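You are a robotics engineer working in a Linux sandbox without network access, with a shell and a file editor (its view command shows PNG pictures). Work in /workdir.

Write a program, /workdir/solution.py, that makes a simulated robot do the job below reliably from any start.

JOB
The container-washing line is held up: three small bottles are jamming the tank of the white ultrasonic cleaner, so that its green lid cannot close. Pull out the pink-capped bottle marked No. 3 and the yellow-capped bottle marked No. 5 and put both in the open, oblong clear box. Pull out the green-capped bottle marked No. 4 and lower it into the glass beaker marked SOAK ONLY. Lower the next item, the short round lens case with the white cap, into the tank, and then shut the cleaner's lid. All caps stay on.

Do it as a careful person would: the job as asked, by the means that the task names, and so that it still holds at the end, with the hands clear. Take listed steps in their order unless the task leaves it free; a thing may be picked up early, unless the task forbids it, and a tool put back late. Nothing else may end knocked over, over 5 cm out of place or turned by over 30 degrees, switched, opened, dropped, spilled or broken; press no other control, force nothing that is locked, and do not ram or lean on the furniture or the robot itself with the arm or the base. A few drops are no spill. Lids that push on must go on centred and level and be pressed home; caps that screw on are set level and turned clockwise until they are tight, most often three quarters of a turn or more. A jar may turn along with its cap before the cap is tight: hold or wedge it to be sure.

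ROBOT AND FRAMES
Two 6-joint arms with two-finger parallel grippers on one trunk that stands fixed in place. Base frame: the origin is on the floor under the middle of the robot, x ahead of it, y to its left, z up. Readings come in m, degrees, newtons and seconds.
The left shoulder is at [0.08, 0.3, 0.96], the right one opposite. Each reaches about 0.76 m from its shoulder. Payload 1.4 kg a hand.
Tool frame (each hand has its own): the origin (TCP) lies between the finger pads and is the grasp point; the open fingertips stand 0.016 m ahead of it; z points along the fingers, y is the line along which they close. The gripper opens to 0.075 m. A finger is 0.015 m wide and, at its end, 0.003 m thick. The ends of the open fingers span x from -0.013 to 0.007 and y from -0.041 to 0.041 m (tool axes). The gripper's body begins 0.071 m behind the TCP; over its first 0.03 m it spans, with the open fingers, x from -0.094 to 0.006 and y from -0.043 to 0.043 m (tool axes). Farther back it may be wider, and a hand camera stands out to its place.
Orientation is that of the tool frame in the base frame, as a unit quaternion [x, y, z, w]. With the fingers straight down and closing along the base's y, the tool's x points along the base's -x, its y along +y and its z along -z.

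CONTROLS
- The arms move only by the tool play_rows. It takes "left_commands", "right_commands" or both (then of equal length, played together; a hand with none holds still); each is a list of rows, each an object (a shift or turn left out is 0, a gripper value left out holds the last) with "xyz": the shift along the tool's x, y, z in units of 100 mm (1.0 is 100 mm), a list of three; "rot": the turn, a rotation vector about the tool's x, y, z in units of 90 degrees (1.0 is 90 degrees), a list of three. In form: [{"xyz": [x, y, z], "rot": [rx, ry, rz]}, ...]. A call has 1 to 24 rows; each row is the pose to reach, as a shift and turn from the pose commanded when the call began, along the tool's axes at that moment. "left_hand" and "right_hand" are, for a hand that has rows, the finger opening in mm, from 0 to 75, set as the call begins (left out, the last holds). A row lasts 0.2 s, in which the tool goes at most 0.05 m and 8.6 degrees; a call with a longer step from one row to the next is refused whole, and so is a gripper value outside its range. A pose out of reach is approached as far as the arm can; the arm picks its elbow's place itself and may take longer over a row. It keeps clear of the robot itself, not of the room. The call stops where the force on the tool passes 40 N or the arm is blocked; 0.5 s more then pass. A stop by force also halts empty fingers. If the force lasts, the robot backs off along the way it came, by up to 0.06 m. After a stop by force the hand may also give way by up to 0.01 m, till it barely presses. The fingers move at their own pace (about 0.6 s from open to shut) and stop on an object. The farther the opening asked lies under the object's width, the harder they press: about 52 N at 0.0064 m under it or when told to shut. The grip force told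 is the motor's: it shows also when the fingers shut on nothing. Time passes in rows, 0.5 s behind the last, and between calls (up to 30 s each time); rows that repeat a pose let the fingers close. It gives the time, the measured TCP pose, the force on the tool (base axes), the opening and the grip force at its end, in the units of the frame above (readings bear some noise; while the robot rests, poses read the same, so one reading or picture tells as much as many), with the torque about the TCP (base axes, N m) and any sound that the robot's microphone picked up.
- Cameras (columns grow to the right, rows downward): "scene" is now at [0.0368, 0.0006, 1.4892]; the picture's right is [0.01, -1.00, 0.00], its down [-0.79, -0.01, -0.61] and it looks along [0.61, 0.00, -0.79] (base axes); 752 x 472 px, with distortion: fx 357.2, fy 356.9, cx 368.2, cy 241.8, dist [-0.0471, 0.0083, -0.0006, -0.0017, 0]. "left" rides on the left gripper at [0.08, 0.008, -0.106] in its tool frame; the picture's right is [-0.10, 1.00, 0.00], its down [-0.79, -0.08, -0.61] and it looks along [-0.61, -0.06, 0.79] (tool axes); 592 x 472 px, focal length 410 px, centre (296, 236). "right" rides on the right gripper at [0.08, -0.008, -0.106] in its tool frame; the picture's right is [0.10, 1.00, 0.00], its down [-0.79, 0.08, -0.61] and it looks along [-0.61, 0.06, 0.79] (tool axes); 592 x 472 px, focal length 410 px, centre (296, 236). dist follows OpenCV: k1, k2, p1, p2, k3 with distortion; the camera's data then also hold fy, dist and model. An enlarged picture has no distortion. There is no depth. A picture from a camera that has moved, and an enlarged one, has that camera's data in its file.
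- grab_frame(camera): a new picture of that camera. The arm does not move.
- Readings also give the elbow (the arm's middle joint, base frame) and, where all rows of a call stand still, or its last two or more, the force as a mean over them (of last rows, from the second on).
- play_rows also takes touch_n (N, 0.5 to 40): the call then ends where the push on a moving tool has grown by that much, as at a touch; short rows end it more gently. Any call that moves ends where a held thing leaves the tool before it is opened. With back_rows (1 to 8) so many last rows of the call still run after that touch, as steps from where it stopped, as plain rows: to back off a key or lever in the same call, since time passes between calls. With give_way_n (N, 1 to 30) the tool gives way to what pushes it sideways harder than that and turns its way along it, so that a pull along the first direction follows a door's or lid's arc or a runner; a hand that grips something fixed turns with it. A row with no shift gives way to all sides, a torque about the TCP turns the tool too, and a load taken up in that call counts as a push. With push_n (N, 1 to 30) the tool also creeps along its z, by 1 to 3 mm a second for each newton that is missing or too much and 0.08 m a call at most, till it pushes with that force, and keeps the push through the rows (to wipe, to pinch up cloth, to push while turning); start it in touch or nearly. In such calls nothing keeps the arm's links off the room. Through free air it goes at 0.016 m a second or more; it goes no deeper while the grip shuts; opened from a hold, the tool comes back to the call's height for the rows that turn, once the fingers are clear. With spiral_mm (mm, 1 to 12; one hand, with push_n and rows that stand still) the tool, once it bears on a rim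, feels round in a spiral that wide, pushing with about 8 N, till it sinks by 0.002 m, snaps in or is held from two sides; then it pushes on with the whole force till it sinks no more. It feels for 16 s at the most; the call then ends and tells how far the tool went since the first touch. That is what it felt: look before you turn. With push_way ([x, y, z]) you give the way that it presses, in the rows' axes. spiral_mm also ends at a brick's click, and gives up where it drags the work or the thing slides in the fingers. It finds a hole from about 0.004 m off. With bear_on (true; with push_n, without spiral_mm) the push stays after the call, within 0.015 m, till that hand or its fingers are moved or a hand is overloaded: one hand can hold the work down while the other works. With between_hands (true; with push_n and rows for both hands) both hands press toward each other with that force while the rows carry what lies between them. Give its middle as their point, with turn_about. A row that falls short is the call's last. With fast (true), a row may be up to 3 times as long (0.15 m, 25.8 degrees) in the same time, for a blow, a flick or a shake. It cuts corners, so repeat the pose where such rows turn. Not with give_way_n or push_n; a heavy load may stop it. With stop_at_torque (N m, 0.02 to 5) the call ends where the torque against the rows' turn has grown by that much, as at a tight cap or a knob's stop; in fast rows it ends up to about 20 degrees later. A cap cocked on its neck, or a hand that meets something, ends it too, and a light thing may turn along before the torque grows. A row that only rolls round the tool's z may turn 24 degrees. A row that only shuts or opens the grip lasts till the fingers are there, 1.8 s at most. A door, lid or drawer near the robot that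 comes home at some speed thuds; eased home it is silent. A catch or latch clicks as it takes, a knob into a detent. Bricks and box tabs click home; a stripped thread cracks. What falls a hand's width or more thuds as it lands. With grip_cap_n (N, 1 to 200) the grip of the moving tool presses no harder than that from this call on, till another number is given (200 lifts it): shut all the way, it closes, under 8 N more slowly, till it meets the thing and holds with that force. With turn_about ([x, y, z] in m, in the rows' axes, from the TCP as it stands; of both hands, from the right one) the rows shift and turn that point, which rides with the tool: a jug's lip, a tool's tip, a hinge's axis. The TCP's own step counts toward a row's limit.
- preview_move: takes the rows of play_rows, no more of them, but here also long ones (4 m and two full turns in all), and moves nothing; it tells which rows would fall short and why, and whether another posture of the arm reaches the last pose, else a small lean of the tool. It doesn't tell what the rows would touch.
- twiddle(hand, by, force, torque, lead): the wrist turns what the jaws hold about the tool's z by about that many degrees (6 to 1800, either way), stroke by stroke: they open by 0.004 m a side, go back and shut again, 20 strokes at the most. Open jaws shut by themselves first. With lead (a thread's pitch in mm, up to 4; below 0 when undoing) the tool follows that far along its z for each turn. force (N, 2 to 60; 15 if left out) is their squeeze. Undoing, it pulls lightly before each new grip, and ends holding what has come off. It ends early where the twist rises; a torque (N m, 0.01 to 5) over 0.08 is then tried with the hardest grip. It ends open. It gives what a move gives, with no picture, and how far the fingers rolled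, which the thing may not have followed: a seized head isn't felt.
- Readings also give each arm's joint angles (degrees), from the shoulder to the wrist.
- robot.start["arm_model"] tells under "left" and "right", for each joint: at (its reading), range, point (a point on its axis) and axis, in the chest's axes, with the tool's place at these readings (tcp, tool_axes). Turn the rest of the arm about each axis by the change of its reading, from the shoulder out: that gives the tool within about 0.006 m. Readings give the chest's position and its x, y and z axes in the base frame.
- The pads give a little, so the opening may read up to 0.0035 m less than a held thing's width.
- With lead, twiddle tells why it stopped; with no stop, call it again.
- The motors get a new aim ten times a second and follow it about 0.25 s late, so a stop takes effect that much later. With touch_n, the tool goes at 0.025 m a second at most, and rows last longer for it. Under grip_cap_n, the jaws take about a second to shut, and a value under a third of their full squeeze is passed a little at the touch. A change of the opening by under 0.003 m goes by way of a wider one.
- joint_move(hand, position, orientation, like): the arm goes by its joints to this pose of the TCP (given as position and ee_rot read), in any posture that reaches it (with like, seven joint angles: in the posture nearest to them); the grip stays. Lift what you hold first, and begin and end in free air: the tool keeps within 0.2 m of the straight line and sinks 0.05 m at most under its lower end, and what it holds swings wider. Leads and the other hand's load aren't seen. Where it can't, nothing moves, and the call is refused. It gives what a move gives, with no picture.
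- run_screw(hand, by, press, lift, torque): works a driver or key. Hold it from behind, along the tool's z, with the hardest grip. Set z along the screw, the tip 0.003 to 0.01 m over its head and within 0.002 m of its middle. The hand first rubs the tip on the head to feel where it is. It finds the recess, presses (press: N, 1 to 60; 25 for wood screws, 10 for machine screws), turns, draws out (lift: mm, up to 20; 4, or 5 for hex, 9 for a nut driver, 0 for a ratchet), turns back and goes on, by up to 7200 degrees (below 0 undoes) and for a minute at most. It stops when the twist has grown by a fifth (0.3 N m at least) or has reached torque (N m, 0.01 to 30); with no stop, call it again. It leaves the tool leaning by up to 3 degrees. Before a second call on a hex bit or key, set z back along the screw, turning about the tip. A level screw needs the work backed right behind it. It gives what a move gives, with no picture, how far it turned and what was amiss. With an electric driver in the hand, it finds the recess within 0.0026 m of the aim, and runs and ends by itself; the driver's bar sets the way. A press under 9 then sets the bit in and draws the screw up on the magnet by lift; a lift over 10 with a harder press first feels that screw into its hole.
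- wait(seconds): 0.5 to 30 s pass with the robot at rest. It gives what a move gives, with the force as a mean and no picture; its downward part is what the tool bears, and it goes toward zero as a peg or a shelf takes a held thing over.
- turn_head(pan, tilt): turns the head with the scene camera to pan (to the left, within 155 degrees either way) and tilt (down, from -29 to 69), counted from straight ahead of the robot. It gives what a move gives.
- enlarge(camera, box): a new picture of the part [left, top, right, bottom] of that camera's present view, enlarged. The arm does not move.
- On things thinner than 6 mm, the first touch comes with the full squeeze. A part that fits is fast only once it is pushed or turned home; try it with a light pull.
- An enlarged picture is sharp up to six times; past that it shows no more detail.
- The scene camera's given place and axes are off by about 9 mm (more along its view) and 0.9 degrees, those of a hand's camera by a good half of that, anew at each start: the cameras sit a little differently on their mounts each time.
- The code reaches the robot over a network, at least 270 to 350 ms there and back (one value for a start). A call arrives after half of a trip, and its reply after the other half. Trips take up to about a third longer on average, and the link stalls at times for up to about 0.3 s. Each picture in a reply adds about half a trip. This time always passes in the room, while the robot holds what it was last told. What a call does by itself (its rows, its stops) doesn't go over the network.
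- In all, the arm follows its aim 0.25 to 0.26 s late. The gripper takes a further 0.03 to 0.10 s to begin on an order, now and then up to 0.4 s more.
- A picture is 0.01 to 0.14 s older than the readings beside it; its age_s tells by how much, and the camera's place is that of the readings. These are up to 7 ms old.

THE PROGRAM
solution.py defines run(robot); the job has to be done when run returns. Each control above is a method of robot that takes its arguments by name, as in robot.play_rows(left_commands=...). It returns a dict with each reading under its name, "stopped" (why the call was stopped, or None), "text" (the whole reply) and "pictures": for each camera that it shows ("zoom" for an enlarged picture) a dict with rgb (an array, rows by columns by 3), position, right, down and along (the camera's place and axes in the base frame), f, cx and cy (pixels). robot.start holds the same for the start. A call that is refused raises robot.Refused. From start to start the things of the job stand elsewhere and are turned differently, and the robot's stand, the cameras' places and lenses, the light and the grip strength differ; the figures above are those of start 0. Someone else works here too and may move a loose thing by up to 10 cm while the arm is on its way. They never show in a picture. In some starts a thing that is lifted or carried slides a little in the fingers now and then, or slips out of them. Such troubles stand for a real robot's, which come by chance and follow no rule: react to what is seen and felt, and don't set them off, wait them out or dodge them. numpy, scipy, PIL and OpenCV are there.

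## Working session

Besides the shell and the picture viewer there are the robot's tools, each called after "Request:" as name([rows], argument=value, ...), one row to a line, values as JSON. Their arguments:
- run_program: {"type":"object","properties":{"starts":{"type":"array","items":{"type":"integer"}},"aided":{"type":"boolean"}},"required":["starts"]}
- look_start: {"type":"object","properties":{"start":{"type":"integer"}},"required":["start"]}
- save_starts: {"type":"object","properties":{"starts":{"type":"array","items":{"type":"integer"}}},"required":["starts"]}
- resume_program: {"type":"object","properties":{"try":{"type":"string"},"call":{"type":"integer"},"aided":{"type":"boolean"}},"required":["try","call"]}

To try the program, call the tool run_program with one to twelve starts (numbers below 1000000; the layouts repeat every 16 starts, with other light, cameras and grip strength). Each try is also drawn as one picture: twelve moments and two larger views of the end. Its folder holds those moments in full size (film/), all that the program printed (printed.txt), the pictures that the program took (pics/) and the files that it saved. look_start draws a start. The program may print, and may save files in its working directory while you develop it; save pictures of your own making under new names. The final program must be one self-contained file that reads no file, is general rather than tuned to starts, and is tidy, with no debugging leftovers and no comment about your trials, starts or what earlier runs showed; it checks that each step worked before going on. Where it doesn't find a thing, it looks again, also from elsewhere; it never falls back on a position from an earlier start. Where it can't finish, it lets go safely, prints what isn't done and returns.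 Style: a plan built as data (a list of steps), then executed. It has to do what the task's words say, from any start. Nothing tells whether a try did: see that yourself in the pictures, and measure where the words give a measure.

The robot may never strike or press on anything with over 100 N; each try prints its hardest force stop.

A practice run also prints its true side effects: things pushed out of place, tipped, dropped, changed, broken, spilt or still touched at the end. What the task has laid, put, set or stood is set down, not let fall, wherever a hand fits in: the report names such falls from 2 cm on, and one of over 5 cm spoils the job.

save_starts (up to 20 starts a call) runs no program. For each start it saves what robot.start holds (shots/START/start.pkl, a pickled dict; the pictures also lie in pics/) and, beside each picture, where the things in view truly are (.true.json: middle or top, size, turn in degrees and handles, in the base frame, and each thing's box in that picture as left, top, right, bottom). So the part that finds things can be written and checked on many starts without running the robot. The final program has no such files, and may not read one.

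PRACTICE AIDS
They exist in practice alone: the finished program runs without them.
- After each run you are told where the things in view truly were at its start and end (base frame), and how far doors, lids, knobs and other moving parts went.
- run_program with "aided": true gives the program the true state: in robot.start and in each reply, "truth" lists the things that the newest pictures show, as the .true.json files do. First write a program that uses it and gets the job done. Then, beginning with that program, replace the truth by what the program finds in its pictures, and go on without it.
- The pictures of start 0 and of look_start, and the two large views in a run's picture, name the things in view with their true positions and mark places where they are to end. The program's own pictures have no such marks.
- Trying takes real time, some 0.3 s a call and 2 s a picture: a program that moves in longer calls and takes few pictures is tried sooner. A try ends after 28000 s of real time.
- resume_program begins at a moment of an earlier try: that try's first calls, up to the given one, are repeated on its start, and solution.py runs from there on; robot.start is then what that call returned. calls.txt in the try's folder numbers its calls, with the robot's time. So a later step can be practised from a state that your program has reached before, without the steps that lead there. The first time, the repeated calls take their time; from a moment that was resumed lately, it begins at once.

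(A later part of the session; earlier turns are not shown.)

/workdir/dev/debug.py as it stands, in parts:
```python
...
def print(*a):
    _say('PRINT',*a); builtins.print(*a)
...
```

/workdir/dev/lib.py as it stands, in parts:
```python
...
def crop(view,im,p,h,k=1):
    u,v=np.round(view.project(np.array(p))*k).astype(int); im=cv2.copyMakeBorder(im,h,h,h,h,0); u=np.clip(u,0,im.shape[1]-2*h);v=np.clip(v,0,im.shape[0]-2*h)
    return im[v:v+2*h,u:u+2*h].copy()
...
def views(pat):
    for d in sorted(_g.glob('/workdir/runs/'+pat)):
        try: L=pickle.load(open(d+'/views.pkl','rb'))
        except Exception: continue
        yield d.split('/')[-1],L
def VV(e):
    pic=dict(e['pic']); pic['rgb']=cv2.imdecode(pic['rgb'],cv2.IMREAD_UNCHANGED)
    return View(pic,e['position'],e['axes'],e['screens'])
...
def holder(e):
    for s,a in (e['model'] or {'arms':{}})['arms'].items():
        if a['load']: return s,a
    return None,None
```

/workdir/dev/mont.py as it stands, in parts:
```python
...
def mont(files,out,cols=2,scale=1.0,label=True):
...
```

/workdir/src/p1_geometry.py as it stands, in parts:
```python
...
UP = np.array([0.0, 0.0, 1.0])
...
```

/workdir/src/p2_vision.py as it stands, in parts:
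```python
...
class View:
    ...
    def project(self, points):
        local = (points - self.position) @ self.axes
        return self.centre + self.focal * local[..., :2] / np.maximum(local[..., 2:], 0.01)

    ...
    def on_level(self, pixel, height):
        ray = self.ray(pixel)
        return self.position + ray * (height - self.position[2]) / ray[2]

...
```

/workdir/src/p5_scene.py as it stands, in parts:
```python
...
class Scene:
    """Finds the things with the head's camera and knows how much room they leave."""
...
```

```bash
cd /workdir; python3 dev/summ.py '011*'; cat runs/011_start141/trace.txt | cut -c1-200
```

```text
011_start128 
011_start141 356.9 thud
find clear box 26 med 0.78 [(0.68, '141', '25'), (0.7, '128', '42'), (0.72, '141', '42'), (0.73, '128', '45')]
find beaker 18 med 0.72 [(0.61, '128', '59'), (0.62, '141', '62'), (0.68, '141', '71'), (0.68, '141', '90')]
find capped bottle 48 med 0.92 [(0.82, '128', '72'), (0.85, '128', '18'), (0.85, '128', '88'), (0.86, '128', '9')]
find lens case 16 med 0.74 [(0.53, '141', '12'), (0.55, '141', '54'), (0.68, '141', '77'), (0.69, '141', '34')]
find cleaner 20 med 0.84 [(0.75, '128', '95'), (0.75, '141', '98'), (0.83, '128', '14'), (0.83, '128', '77')]
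correct 26 med 0.76 [(0.41, '141', '64'), (0.49, '141', '78'), (0.5, '128', '61'), (0.52, '141', '79')]
   0.0 mount left True v0 q0.65 [ 0.0788  0.0084 -0.0996]
   2.2   go left [0.399 0.3   0.987] yaw -0 pitch 0 err [-1.   0.2  0.4] w 0.0753 call 1
   6.7   go left [0.27 0.42 1.  ] yaw 25 pitch 25 err [-0.5  0.2  2.1] w 0.0753 call 2
   6.7 mount right True v1 q0.62 [ 0.0775 -0.0144 -0.0946]
   9.2   go right [ 0.399 -0.299  0.985] yaw 1 pitch 1 err [ 0.3 -0.2  0.7] w 0.0752 call 3
  13.8   go right [ 0.27 -0.42  1.  ] yaw -25 pitch 25 err [-0.9 -1.   0.6] w 0.0752 call 4
  15.2 calibrate True v3 q0.83 [ 0.6428 -0.0514  0.8   ] err [-9.0, 9.0, 0.0] tilt 0/0 yaw -0.3
  15.2 find clear box True v5 q0.89 [0.6262 0.1729 0.8   ] err [-8.0, 9.0, 1.0] tilt 0/0  1.6s
  15.2 find beaker True v6 q0.69 [ 0.4585 -0.2139  0.8   ] err [-6.0, 9.0, 1.0] tilt 0/0  0.1s
  15.2 find pink-capped bottle True v7 q0.88 [ 0.6439 -0.0035  0.862 ] err [-6.0, 8.0, 0.0] tilt 0/0  0.1s
  15.2 find yellow-capped bottle True v8 q0.90 [ 0.6438 -0.0515  0.862 ] err [-6.0, 8.0, 0.0] tilt 0/0  0.1s
  15.2 find green-capped bottle True v9 q0.86 [ 0.6437 -0.0995  0.862 ] err [-6.0, 8.0, 0.0] tilt 0/0  0.1s
  15.2 find lens case True v12 q0.53 [ 0.463  -0.1325  0.8198] err [-9.0, 6.0, 1.0] tilt 0/92  3.1s
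  15.2 find cleaner True v14 q0.84 [ 0.6426 -0.0513  0.8   ] err [-9.0, 9.0, 0.0] tilt 0/0 lid 88.6 0.1s
  15.2 find clear box True v15 q0.86 [0.6261 0.1729 0.8   ] err [-8.0, 9.0, 1.0] tilt 0/0  0.1s
  15.2 find beaker True v16 q0.72 [ 0.4587 -0.2139  0.8   ] err [-5.0, 9.0, 1.0] tilt 0/0  0.0s
  15.2 find lens case True v17 q0.71 [ 0.483  -0.1313  0.8   ] err [-7.0, 9.0, 0.0] tilt 0/0  0.9s
  15.2 find pink-capped bottle True v18 q0.92 [ 0.6438 -0.0035  0.862 ] err [-6.0, 9.0, 0.0] tilt 0/0  0.1s
  15.2 find yellow-capped bottle True v19 q0.93 [ 0.6437 -0.0514  0.862 ] err [-6.0, 9.0, 0.0] tilt 0/0  0.1s
  15.2 find green-capped bottle True v20 q0.88 [ 0.6435 -0.0995  0.862 ] err [-7.0, 8.0, 0.0] tilt 0/0  0.1s
  15.2 find clear box True v21 q0.86 [0.6261 0.1729 0.8   ] err [-8.0, 9.0, 1.0] tilt 0/0  0.1s
  15.2 find pink-capped bottle True v22 q0.92 [ 0.6438 -0.0035  0.862 ] err [-6.0, 9.0, 0.0] tilt 0/0  0.1s
  15.2   grasp pink-capped bottle ('left', 0.3, 0.0775, 0.006) table None 0.1s
  45.2   go left [0.603 0.081 0.989] yaw -64 pitch 62 err [-0.5  0.3 -7. ] w 0.0753 call 28
  45.2   correct left v23 q0.57 [ -2.9  11.3 -13.6] [0.1 2.1 0.7] off [ -3.  11. -14.] [ 0.3  1.  -2. ]
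  50.8   go left [0.626 0.033 0.961] yaw -64 pitch 62 err [-0.1 -0.4  3. ] w 0.045 call 31
  50.8   correct left v24 q0.85 [-0.  -0.2  2.6] [ 0. -0. -0.] off [ -3.  11. -11.] [ 0.3  1.  -2. ]
  58.8   go left [0.641 0.001 0.942] yaw -64 pitch 62 err [-0.8 -0.2  0.3] w 0.045 call 36
  64.3   go left [0.642 0.    1.019] yaw -64 pitch 62 err [ 1.5  2.  -5.7] w 0.0251 call 38
  64.3   setting ('clear box', 0.04, array([0.618, 0.142, 0.885])) 0.0s
  72.0   go left [0.618 0.142 0.962] yaw -16 pitch 62 err [ 0.3 -0.3 -2.5] w 0.0251 call 40
  72.0 find clear box True v25 q0.68 [0.6259 0.1715 0.8   ] err [-8.0, 7.0, 1.0] tilt 0/0  0.0s
  72.0   hold v26 q0.77 grip [0.8 1.  5. ] axis [62.3 -0.2] err [-8.0, 10.0, -2.0] tilt 4/1
  72.0   setting ('clear box', 0.04, array([0.618, 0.14 , 0.885])) 0.0s
  76.2   go left [0.618 0.14  0.954] yaw -16 pitch 62 err [-0.3 -0.9 -1.8] w 0.0252 call 44
  79.5   go left [0.618 0.14  0.897] yaw -16 pitch 62 err [-0.2 -1.2 -2.5] w 0.0252 call 45
  81.6   go left [0.618 0.14  0.884] yaw -16 pitch 62 err [ 0.4  0.7 -0.4] w 0.0252 call 46
  81.6   release err [-8.0, 9.0, -1.0] tilt 4/0 [('travel bottle', [0.803, 0.885])]
  87.0   go left [0.618 0.141 0.923] yaw -16 pitch 62 err [2.2 0.1 2.5] w 0.0308 call 49
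  95.2   go left [0.27 0.42 1.  ] yaw 25 pitch 25 err [ 0.2 -0.1  5.8] w 0.0308 call 51
  95.2 find clear box True v28 q0.83 [0.6261 0.1729 0.8   ] err [-8.0, 9.0, 1.0] tilt 0/0  0.1s
  95.2 find pink-capped bottle True v29 q0.93 [0.6291 0.1436 0.804 ] err [-2.0, 10.0, 0.0] tilt 0/0  0.1s
  95.2 find cleaner True v31 q0.83 [ 0.6426 -0.0514  0.8   ] err [-9.0, 9.0, 0.0] tilt 0/0 lid 88.6 0.1s
  95.2 find clear box True v32 q0.81 [0.6261 0.1729 0.8   ] err [-8.0, 9.0, 1.0] tilt 0/0  0.0s
  95.2 find beaker True v33 q0.71 [ 0.4587 -0.2139  0.8   ] err [-5.0, 9.0, 1.0] tilt 0/0  0.0s
  95.2 find lens case True v34 q0.69 [ 0.483  -0.1313  0.8   ] err [-7.0, 9.0, 0.0] tilt 0/0  0.1s
  95.2 find pink-capped bottle True v35 q0.93 [0.6291 0.1436 0.804 ] err [-2.0, 10.0, 0.0] tilt 0/0  0.1s
  95.2 find yellow-capped bottle True v36 q0.93 [ 0.6437 -0.0515  0.862 ] err [-6.0, 9.0, 0.0] tilt 0/0  0.1s
  95.2 find green-capped bottle True v37 q0.87 [ 0.6434 -0.0996  0.862 ] err [-7.0, 8.0, 0.0] tilt 0/0  0.1s
  95.2 find clear box True v38 q0.82 [0.6261 0.1729 0.8   ] err [-8.0, 9.0, 1.0] tilt 0/0  0.0s
  95.2 find yellow-capped bottle True v39 q0.94 [ 0.6437 -0.0515  0.862 ] err [-6.0, 9.0, 0.0] tilt 0/0  0.1s
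  95.2   grasp yellow-capped bottle ('left', 0.35, 0.0775, 0.006) table None 0.1s
 114.2   go left [0.6   0.038 0.976] yaw -64 pitch 70 err [ 0.4  0.1 -5.2] w 0.0308 call 65
 114.2   correct left v40 q0.55 [ 0.8  0.1 -4.1] [ 0.  -0.9  0.5] off [ -2.  11. -15.] [-0.5  0.7 -1.4]
 119.8   go left [ 0.625 -0.013  0.955] yaw -64 pitch 70 err [ 0.1 -0.5  1.9] w 0.0451 call 68
 119.8   correct left v41 q0.89 [-0.2  1.4  2.6] [0. 0. 0.] off [ -2.  13. -12.] [-0.5  0.7 -1.4]
 123.4   go left [ 0.641 -0.046  0.942] yaw -64 pitch 70 err [-0.1 -0.5  1.5] w 0.0451 call 70
 129.1   go left [ 0.641 -0.047  1.019] yaw -64 pitch 70 err [ 0.9  1.1 -4.5] w 0.0246 call 72
 129.1   setting ('clear box', 0.05, array([0.625, 0.205, 0.885])) 0.0s
 137.4   go left [0.625 0.205 0.962] yaw -8 pitch 70 err [ 0.1 -0.8 -2.4] w 0.0246 call 74
 137.4 find clear box True v42 q0.72 [0.6259 0.1719 0.8   ] err [-8.0, 8.0, 1.0] tilt 0/0  0.0s
 137.4   hold v43 q0.70 grip [1.6 0.3 6.6] axis [70.1  0.3] err [-3.0, 12.0, -1.0] tilt 3/1
 137.4   setting ('clear box', 0.05, array([0.624, 0.204, 0.885])) 0.0s
 141.6   go left [0.624 0.204 0.954] yaw -8 pitch 70 err [ 0.1 -1.9 -1.1] w 0.0246 call 78
 145.0   go left [0.624 0.204 0.897] yaw -8 pitch 70 err [ 0.6  0.8 -1.8] w 0.0246 call 79
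 147.1   go left [0.624 0.204 0.884] yaw -8 pitch 70 err [ 1.4 -1.5  0.1] w 0.0246 call 80
 147.1   release err [-5.0, 10.0, -1.0] tilt 2/0 [('travel bottle', [0.804, 0.885])]
 152.2   go left [0.626 0.203 0.923] yaw -8 pitch 70 err [ 2.6 -0.4  3.5] w 0.0317 call 83
 160.1   go left [0.27 0.42 1.  ] yaw 25 pitch 25 err [-0.2  0.1  4.8] w 0.0317 call 85
 160.1 find clear box True v45 q0.79 [0.6261 0.1729 0.8   ] err [-8.0, 9.0, 1.0] tilt 0/0  0.0s
 160.1 find yellow-capped bottle True v46 q0.96 [0.634  0.2045 0.804 ] err [-2.0, 10.0, 0.0] tilt 0/0  0.1s
 160.1 find cleaner True v48 q0.83 [ 0.6425 -0.0514  0.8   ] err [-9.0, 9.0, 0.0] tilt 0/0 lid 88.6 0.1s
 160.1 find clear box True v49 q0.79 [0.6261 0.1729 0.8   ] err [-8.0, 9.0, 1.0] tilt 0/0  0.0s
 160.1 find beaker True v50 q0.71 [ 0.4587 -0.2139  0.8   ] err [-5.0, 9.0, 1.0] tilt 0/0  0.0s
 160.1 find lens case True v54 q0.55 [ 0.4629 -0.1325  0.8197] err [-9.0, 6.0, 1.0] tilt 0/92  3.9s
 160.1 find pink-capped bottle True v55 q0.93 [0.6291 0.1436 0.804 ] err [-2.0, 10.0, 0.0] tilt 0/0  0.1s
 160.1 find yellow-capped bottle True v56 q0.96 [0.634  0.2045 0.804 ] err [-2.0, 10.0, 0.0] tilt 0/0  0.1s
 160.1 find green-capped bottle True v57 q0.86 [ 0.6435 -0.0995  0.862 ] err [-7.0, 8.0, 0.0] tilt 0/0  0.1s
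 160.1 find beaker True v58 q0.72 [ 0.4587 -0.2139  0.8   ] err [-5.0, 9.0, 1.0] tilt 0/0  0.0s
 160.1 find green-capped bottle True v59 q0.86 [ 0.6434 -0.0995  0.862 ] err [-7.0, 8.0, 0.0] tilt 0/0  0.1s
 160.1   grasp green-capped bottle ('right', 1.09, 0.0815, 0.006) table None 0.4s
 182.0   go right [ 0.585 -0.149  1.017] yaw 40 pitch 46 err [ 0.7 -0.4 -0.3] w 0.0752 call 102
 182.0   correct right v60 q0.70 [-5.5  4.3 -8.1] [-2.7  2.4  0.2] off [-5.  4. -8.] [ 0.2  3.6 -0.5]
 191.8   go right [ 0.618 -0.121  0.975] yaw 40 pitch 46 err [-0.5  0.5 -0. ] w 0.0452 call 108
 191.8   correct right v61 q0.91 [ 1.6 -0.4 -2.9] [-0.  0. -0.] off [ -4.   4. -11.] [ 0.2  3.6 -0.5]
 195.2   go right [ 0.64  -0.102  0.948] yaw 40 pitch 46 err [1.8 0.5 0.5] w 0.0452 call 110
 200.7   go right [ 0.643 -0.101  1.025] yaw 40 pitch 47 err [-2.9 -1.8  9. ] w 0.0246 call 112
 200.7   setting ('beaker', 0.73, array([ 0.458, -0.215,  0.891])) 0.1s
 205.0   go right [ 0.458 -0.215  1.002] yaw 9 pitch 47 err [-3.  -0.  -8.6] w 0.0246 call 113
 205.0 find beaker True v62 q0.62 [ 0.4587 -0.214   0.8   ] err [-5.0, 9.0, 1.0] tilt 0/0  0.1s
 205.0   hold v63 q0.71 grip [2.6 0.4 4.5] axis [46.7 -0.9] err [-6.0, 5.0, -1.0] tilt 1/1
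 205.0   setting ('beaker', 0.76, array([ 0.457, -0.215,  0.89 ])) 0.1s
 212.4   go right [ 0.457 -0.215  0.993] yaw 10 pitch 47 err [ 0.9 -0.7  0.7] w 0.0246 call 119
 216.8   go right [ 0.457 -0.215  0.949] yaw 10 pitch 47 err [-2.   0.2  0.9] w 0.0246 call 121
 216.8   correct right v64 q0.41 [-1.8  0.1  1.6] [-0. -0. -0.] off [-6.  4. -9.] [ 0.2  3.6 -0.5]
 225.5   go right [ 0.457 -0.215  0.902] yaw 10 pitch 47 err [ 0.8 -0.3  3.2] w 0.0245 call 126
 228.1   go right [ 0.457 -0.215  0.889] yaw 10 pitch 47 err [-0.3 -0.8  0.7] w 0.0245 call 127
 228.1   release err [-9.0, 6.0, -0.0] tilt 1/0 [('travel bottle', [0.804, 0.884])]
 233.3   go right [ 0.458 -0.216  0.93 ] yaw 10 pitch 47 err [0.2 0.1 3.6] w 0.032 call 130
 239.2   go right [ 0.27 -0.42  1.  ] yaw -25 pitch 25 err [ 1.  -0.7 -1.6] w 0.032 call 131
 239.2 find beaker True v66 q0.72 [ 0.4575 -0.2122  0.8   ] err [-5.0, 9.0, 1.0] tilt 0/0  0.1s
 239.2 find green-capped bottle True v67 q0.93 [ 0.4624 -0.2131  0.804 ] err [-4.0, 7.0, 0.0] tilt 0/0  0.1s
 239.2 find cleaner True v69 q0.83 [ 0.6425 -0.0513  0.8   ] err [-10.0, 9.0, 0.0] tilt 0/0 lid 88.7 0.2s
 239.2 find clear box True v70 q0.78 [0.6261 0.1729 0.8   ] err [-8.0, 9.0, 1.0] tilt 0/0  0.1s
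 239.2 find beaker True v71 q0.68 [ 0.4576 -0.2122  0.8   ] err [-5.0, 9.0, 1.0] tilt 0/0  0.1s
 239.2 find lens case True v72 q0.71 [ 0.483  -0.1314  0.8   ] err [-7.0, 9.0, 0.0] tilt 0/0  1.0s
 239.2 find pink-capped bottle True v73 q0.92 [0.6291 0.1436 0.804 ] err [-2.0, 10.0, 0.0] tilt 0/0  0.1s
 239.2 find yellow-capped bottle True v74 q0.96 [0.634  0.2045 0.804 ] err [-2.0, 10.0, 0.0] tilt 0/0  0.1s
 239.2 find green-capped bottle True v75 q0.89 [ 0.4626 -0.2131  0.804 ] err [-3.0, 7.0, 0.0] tilt 0/0  0.1s
 239.2 find cleaner True v76 q0.83 [ 0.6425 -0.0513  0.8   ] err [-10.0, 9.0, 0.0] tilt 0/0 lid 88.7 0.2s
 239.2 find lens case True v77 q0.68 [ 0.483  -0.1313  0.8   ] err [-7.0, 9.0, 0.0] tilt 0/0  0.2s
 239.2   grasp lens case ('right', 0.62, 0.034, 0.0) table None 0.3s
 257.7   go right [ 0.43  -0.108  0.89 ] yaw -24 pitch 46 err [-1.8  0.9 -3.4] w 0.0566 call 146
 257.7   correct right v78 q0.49 [-0.7 -6.9  7.5] [-0. -0.  0.] off [-6. -3. -2.] [ 0.3  3.6 -0.5]
 260.8   go right [ 0.457 -0.12   0.862] yaw -24 pitch 46 err [2.9 2.5 0.7] w 0.0566 call 148
 260.8   correct right v79 q0.52 [-2.2  3.9 -0.7] [-0.  0. -0.] off [-9.  1. -3.] [ 0.3  3.6 -0.5]
 269.0   go right [ 0.483 -0.131  0.834] yaw -24 pitch 46 err [ 0.2 -0.1 -1. ] w 0.0566 call 153
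 273.7   go right [ 0.485 -0.131  0.874] yaw -24 pitch 46 err [-0.3 -0.3  1.3] w 0.0362 call 155
 273.7   setting ('cleaner', 0.51, array([ 0.644, -0.058,  0.896])) 0.0s
 278.0   go right [ 0.644 -0.058  0.972] yaw -0 pitch 46 err [-0.8 -0.8 -7.2] w 0.0362 call 156
 278.0 find cleaner True v80 q0.85 [ 0.6424 -0.0513  0.8   ] err [-10.0, 9.0, 0.0] tilt 0/0 lid 88.6 0.1s
 278.0   hold v81 q0.90 grip [-1.   1.1 -3.6] axis [46.2  0.1] err [-8.0, 6.0, 8.0] tilt 2/2
 278.0   correct right v82 q0.76 [ 2.7  1.6 -9.3] [-2.7 -1.2  1. ] off [ -6.   3. -12.] [ 1.2  2.3 -3.3]
 278.0   setting ('cleaner', 0.63, array([ 0.644, -0.06 ,  0.893])) 0.0s
 284.4   go right [ 0.644 -0.06   0.961] yaw -0 pitch 46 err [-0.5 -0.1  0.8] w 0.0362 call 161
 289.3   go right [ 0.644 -0.06   0.905] yaw -0 pitch 46 err [-1.1  1.6  2.3] w 0.0362 call 163
 291.8   go right [ 0.644 -0.06   0.892] yaw -0 pitch 46 err [-0.1 -0.6  1.6] w 0.0362 call 164
 291.8   release err [-5.0, 7.0, -0.0] tilt 4/0 [('lens case', [0.862, 0.901])]
 297.0   go right [ 0.644 -0.061  0.933] yaw -0 pitch 46 err [0.8 0.4 4.5] w 0.0433 call 167
 305.7   go right [ 0.27 -0.42  1.  ] yaw -25 pitch 25 err [-2.1  0.1  1.6] w 0.0433 call 169
 305.7 find cleaner True v84 q0.84 [ 0.6425 -0.0513  0.8   ] err [-9.0, 9.0, 0.0] tilt 0/0 lid 88.6 0.2s
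 305.7 find lens case True v85 q0.83 [ 0.6401 -0.0578  0.862 ] -  0.1s
 305.7 find clear box True v86 q0.78 [0.6261 0.1729 0.8   ] err [-8.0, 9.0, 1.0] tilt 0/0  0.1s
 305.7 find pink-capped bottle True v87 q0.92 [0.6291 0.1436 0.804 ] err [-2.0, 10.0, 0.0] tilt 0/0  0.1s
 305.7 find clear box True v88 q0.79 [0.6261 0.1729 0.8   ] err [-8.0, 9.0, 1.0] tilt 0/0  0.1s
 305.7 find yellow-capped bottle True v89 q0.96 [0.634  0.2045 0.804 ] err [-2.0, 10.0, 0.0] tilt 0/0  0.1s
 305.7 find beaker True v90 q0.68 [ 0.4576 -0.2122  0.8   ] err [-5.0, 9.0, 1.0] tilt 0/0  0.1s
 305.7 find green-capped bottle True v91 q0.89 [ 0.4625 -0.2131  0.804 ] err [-3.0, 7.0, 0.0] tilt 0/0  0.1s
 305.7 find cleaner True v92 q0.84 [ 0.6425 -0.0513  0.8   ] err [-9.0, 9.0, 0.0] tilt 0/0 lid 88.6 0.2s
 305.7 find lens case True v93 q0.82 [ 0.6401 -0.0578  0.862 ] -  0.1s
 305.7 find cleaner True v94 q0.84 [ 0.6425 -0.0513  0.8   ] err [-9.0, 9.0, 0.0] tilt 0/0 lid 88.6 0.2s
 324.5   go right [ 0.559 -0.051  1.068] yaw -0 pitch 88 err [ 1.6  2.4 -0.4] w 0.0658 call 183
 324.5   correct right v95 q0.76 [ 7.9  3.  -2.7] [-0.8  0.2  0. ] off [  2.   6. -15.] [ 1.2  2.6 -4.1]
 327.6   go right [ 0.639 -0.051  1.066] yaw -0 pitch 88 err [0.2 1.  0.6] w 0.0658 call 185
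 327.6   correct right v96 q0.81 [-0.8  2.5  0. ] [0.1 0.4 0.2] off [  1.   8. -15.] [ 1.  3. -4.]
 330.9   go right [ 0.674 -0.052  1.065] yaw -0 pitch 88 err [0.4 0.4 2.4] w 0.0658 call 187
 330.9   correct right v97 q0.71 [-0.  -0.3 -1. ] [ 0.1 -0.2  0.1] off [  1.   8. -16.] [ 1.   2.7 -3.9]
 334.9   go right [ 0.699 -0.052  1.064] yaw -0 pitch 88 err [-0.5  0.7  1.4] w 0.0658 call 190
 354.6   go right [ 0.561 -0.051  0.926] yaw -0 pitch 68 err [2.5 4.1 5.1] w 0.0432 call 196
 356.9 SOUND heard: thud
 359.6   go right [ 0.526 -0.049  0.937] yaw -0 pitch 68 err [-2.3 -1.9 -3.2] w 0.0654 call 198
 367.6   go right [ 0.27 -0.42  1.  ] yaw -25 pitch 25 err [-1.2  1.5 -1.5] w 0.0654 call 200
 367.6 find cleaner True v98 q0.75 [ 0.6411 -0.0509  0.8   ] err [-10.0, 8.0, 0.0] tilt 0/0 lid 0.3 0.1s
 367.6 PRINT The job is done.
```

View /workdir/runs/011_start141/film.png

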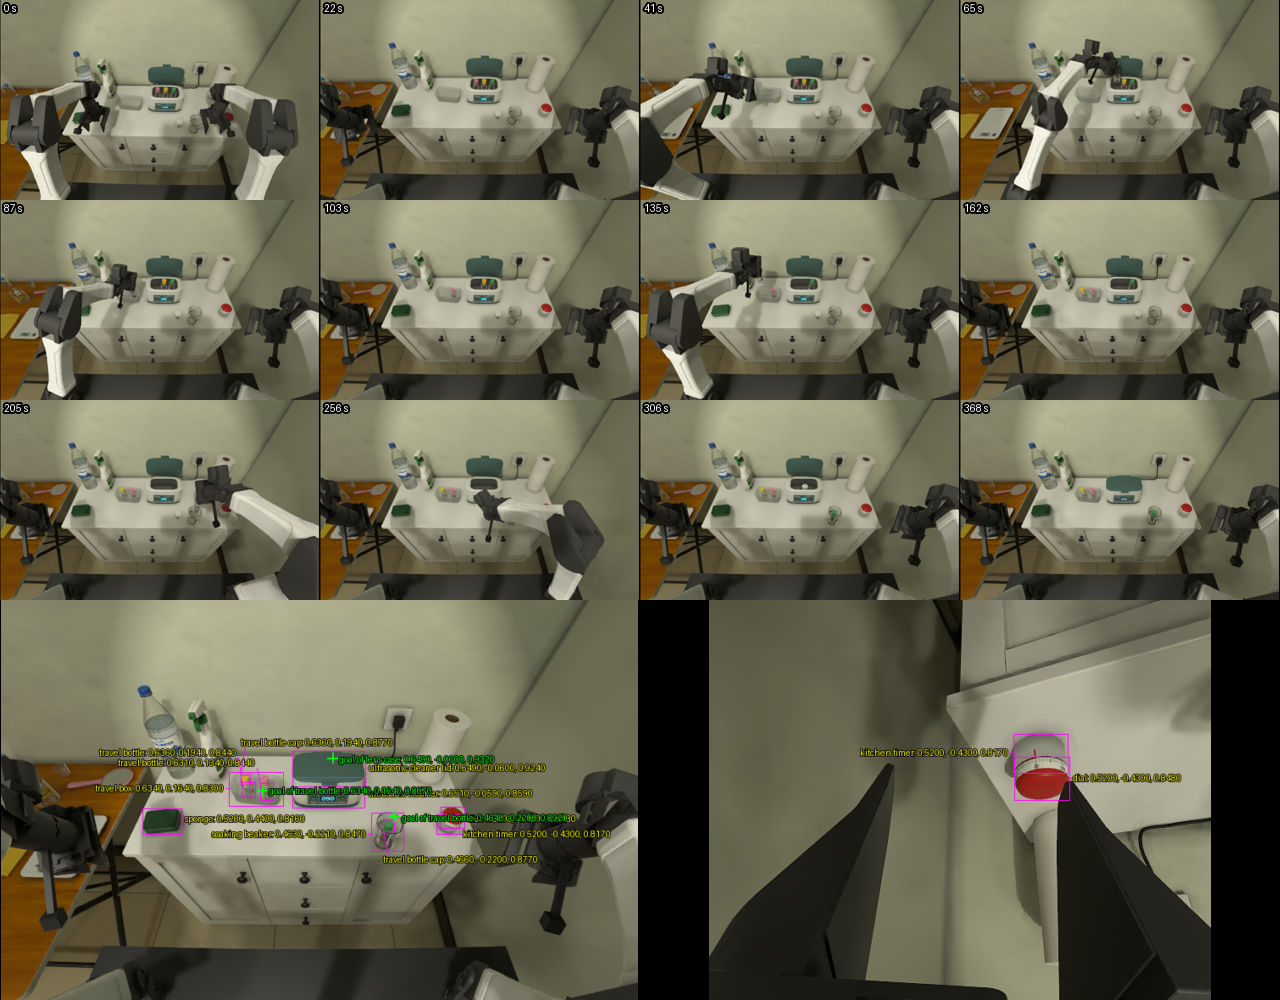

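```bash
cd /workdir; cat dev/mont.py; cat dev/data.py; python3 dev/mont.py /tmp/m.png 2 1 runs/011_start141/ov/0{10,11,12,17}.jpg; grep -n "def find_item" -A32 old/src_v1/p5*.py
```

```text
import sys
from PIL import Image, ImageDraw
def mont(files,out,cols=2,scale=1.0,label=True):
    ims=[Image.open(f).convert('RGB') if isinstance(f,str) else Image.fromarray(f) for f in files]
    w=int(max(i.width for i in ims)*scale);h=int(max(i.height for i in ims)*scale)
    rows=(len(ims)+cols-1)//cols
    M=Image.new('RGB',(w*cols,h*rows))
    for k,i in enumerate(ims):
        if scale!=1: i=i.resize((int(i.width*scale),int(i.height*scale)),Image.LANCZOS)
        if label and isinstance(files[k],str): ImageDraw.Draw(i).text((3,3),'/'.join(files[k].split('/')[-3:]).replace('pics/','').replace('film/',''),fill=(255,255,0))
        M.paste(i,((k%cols)*w,(k//cols)*h))
    M.save(out)
if __name__=='__main__':
    mont(sys.argv[4:],sys.argv[1],int(sys.argv[2]),float(sys.argv[3]))
import sys,glob,json; sys.path.insert(0,'/workdir/dev')
from base import *
from mont import mont
def logs(pat='runs/00[46]_*'):
    for d in sorted(glob.glob('/workdir/'+pat)):
        try: L=pickle.load(open(d+'/log.pkl','rb'))
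        except Exception: continue
        yield d.split('/')[-1],L
def shots():
    for s in range(16):
        d=pickle.load(open(f'/workdir/shots/{s}/start.pkl','rb'))
        t=json.load(open(glob.glob(f'/workdir/shots/{s}/pics/*scene*.true.json')[0]))['things']
        yield s,d,t
def TT(t,name): return [x for x in t if x['name']==name]
132:    def find_item(self, item):
133-        fits = []
134-        for middle in self.tiles(item):
135-            view = self.view(np.append(middle[:2], middle[2] + 0.04))
136-            for level in (TABLE, TABLE + self.cleaner.floor):
137-                if item.colour:
138-                    places = [view.on_level(pixel, level + item.cap_middle) for pixel, _ in view.blobs(item.colour, 150)]
139-                else:
140-                    places = view.matches(oval(item.radius, item.radius, level + item.height), [0.0], middle[:2], (0.19, 0.2))
141-                for x, y, _ in places:
142-                    vessel = self.vessel_at(np.array([x, y, level + 0.01]))
143-                    foot = np.array([x, y, TABLE + (vessel.floor if vessel else 0.0)])
144-                    if abs(foot[2] - level) < 0.01 and self.gaps(foot[None] + 0.02 * UP, item).min() > 0.005:
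145-                        parts = item.parts[:1] if item.colour or vessel else item.parts
146-                        fit = view.fit(lambda values: [(points + [*values, foot[2]], kind) for points, kind in parts],
147-                                       foot[:2], [0.01, 0.01], (5, 3, 2))
148-                        fits.append(Fit(np.append(fit.values, foot[2]), fit.quality))
149-            if best(fits).quality > 0.62:
150-                break
151-        if best(fits).quality < 0.5:
152-            return False
153-        item.position, item.axes = best(fits).values, np.eye(3)
154-        return True
155-
156-    def note_timer(self):
157-        """The red kitchen timer is tall enough to be in the way of the hand's camera."""
158-        timer = self.things["timer"]
159-        for pixel, _ in self.wide.blobs("red", 150):
160-            x, y, _ = self.wide.position + self.shift + self.turn @ (self.wide.on_level(pixel, TABLE + 0.055) - self.wide.position)
161-            if abs(x - self.cleaner.position[0]) < 0.25 and abs(y - self.cleaner.position[1]) < 0.55:
162-                timer.stand(x, y, 0.0)
163-
```

View /tmp/m.png

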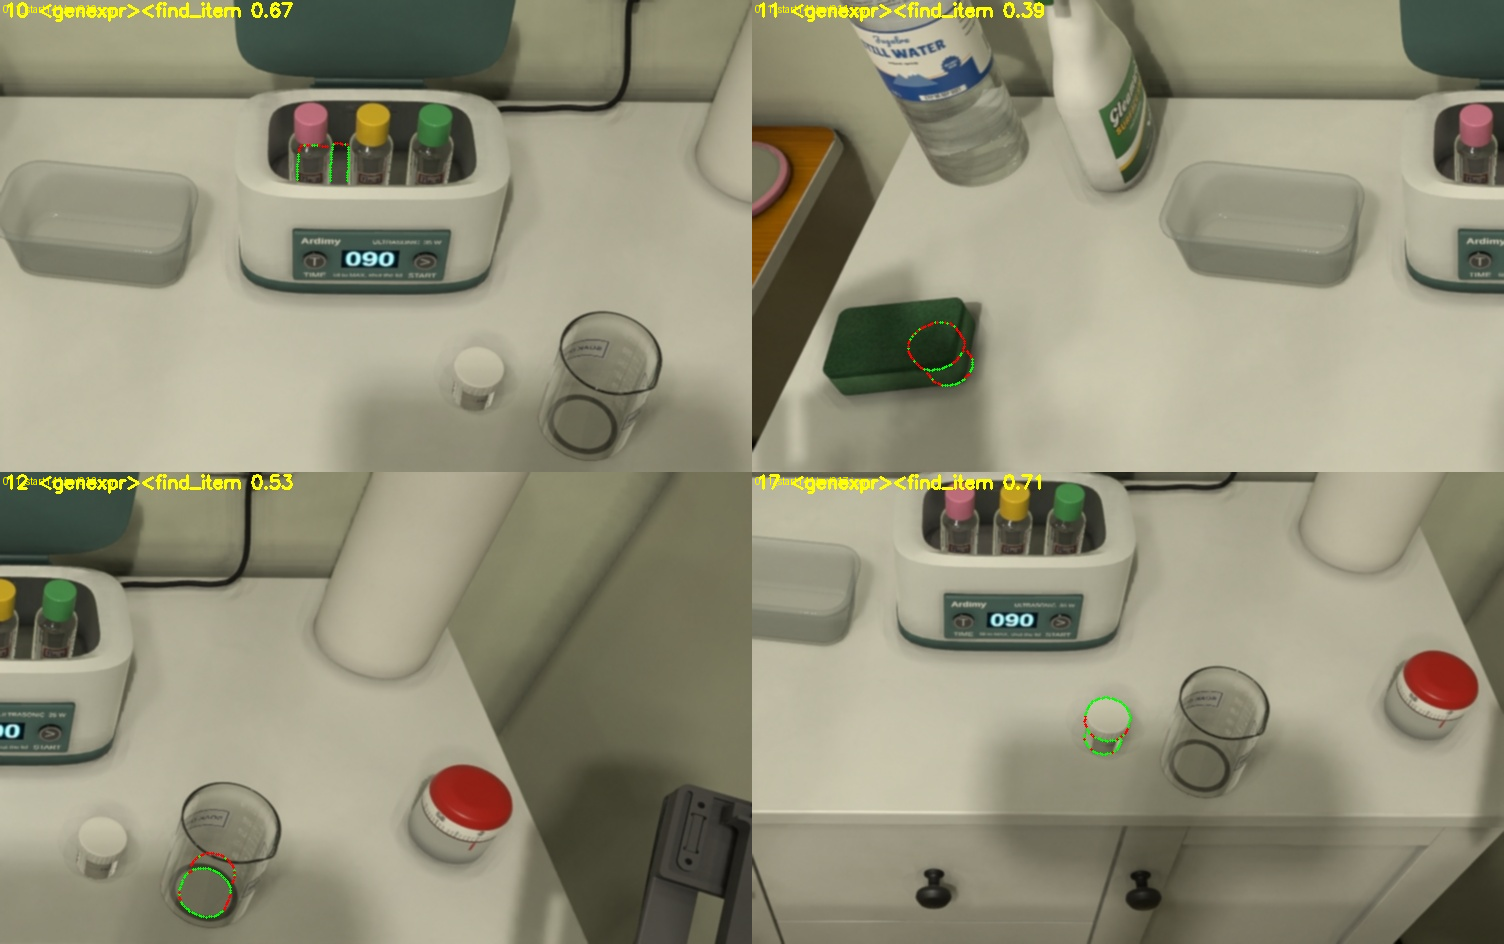

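```bash
cd /workdir; cat >> dev/lib.py <<'E'
class FakeArm:
    def __init__(s,load=None): s.load=load
def scene_of(e):
    sc=Scene(None,[]); m=e['model']
    for k,(p,R,lid) in m['things'].items():
        sc.things[k].position,sc.things[k].axes=p,R
        if lid is not None: sc.things[k].lid=lid
    names={t.name:t for t in sc.things.values()}
    sc.arms=[FakeArm(names.get(a['load'])) for a in m['arms'].values()]
    return sc
def centre_of(v,z=0.84): return v.on_level(v.centre*0+v.size/2,z)
E
cat > /tmp/ds.py <<'E'
import sys; sys.path.insert(0,'/workdir/dev')
from lib import *
out=[]
for name,L in views('0*'):
    if not L or 'model' not in L[0]: continue
    n=0
    for i,e in enumerate(L):
        m=e['model']
        if not m or e['pic']['f']<500 or m['things']['cleaner'][0] is None or holder(e)[0]: continue
        if abs(e['position'][2]-1.49)>0.05: continue
        # where the case stood: the last belief on the table in this run
        ps=[x['model']['things']['case'][0] for x in L if x['model'] and x['model']['things']['case'][0] is not None]
        start=np.median([p for p in ps if p[2]<0.803],axis=0); end=ps[-1]
        cur=m['things']['case'][0]; p=start if cur is None or cur[2]<0.84 else end
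        if m['things']['cleaner'][2]<1: continue
        v=VV(e); c=centre_of(v)
        if abs(p[0]-c[0])<0.18 and abs(p[1]-c[1])<0.19 and m['things']['box'][0] is not None and m['things']['green'][0] is not None:
            px=v.project(p+0.02*UP)
            if (px>35).all() and (px<v.size-35).all():
                n+=1
                if n%4==1: out.append((name,i,e,p))
print(len(out),len({o[0] for o in out}),sum(o[3][2]>0.84 for o in out))
pickle.dump(out,open('/tmp/case_ds.pkl','wb'))
ims=[]
for name,i,e,p in out[::max(1,len(out)//48)][:48]:
    v=VV(e); im=cv2.imdecode(e['pic']['rgb'],-1); ims.append(cv2.resize(crop(v,im,p+0.02*UP,50),None,fx=1.6,fy=1.6))
mont(ims,'/tmp/m.png',8)
E
python3 /tmp/ds.py
```

```text
45 20 21
```

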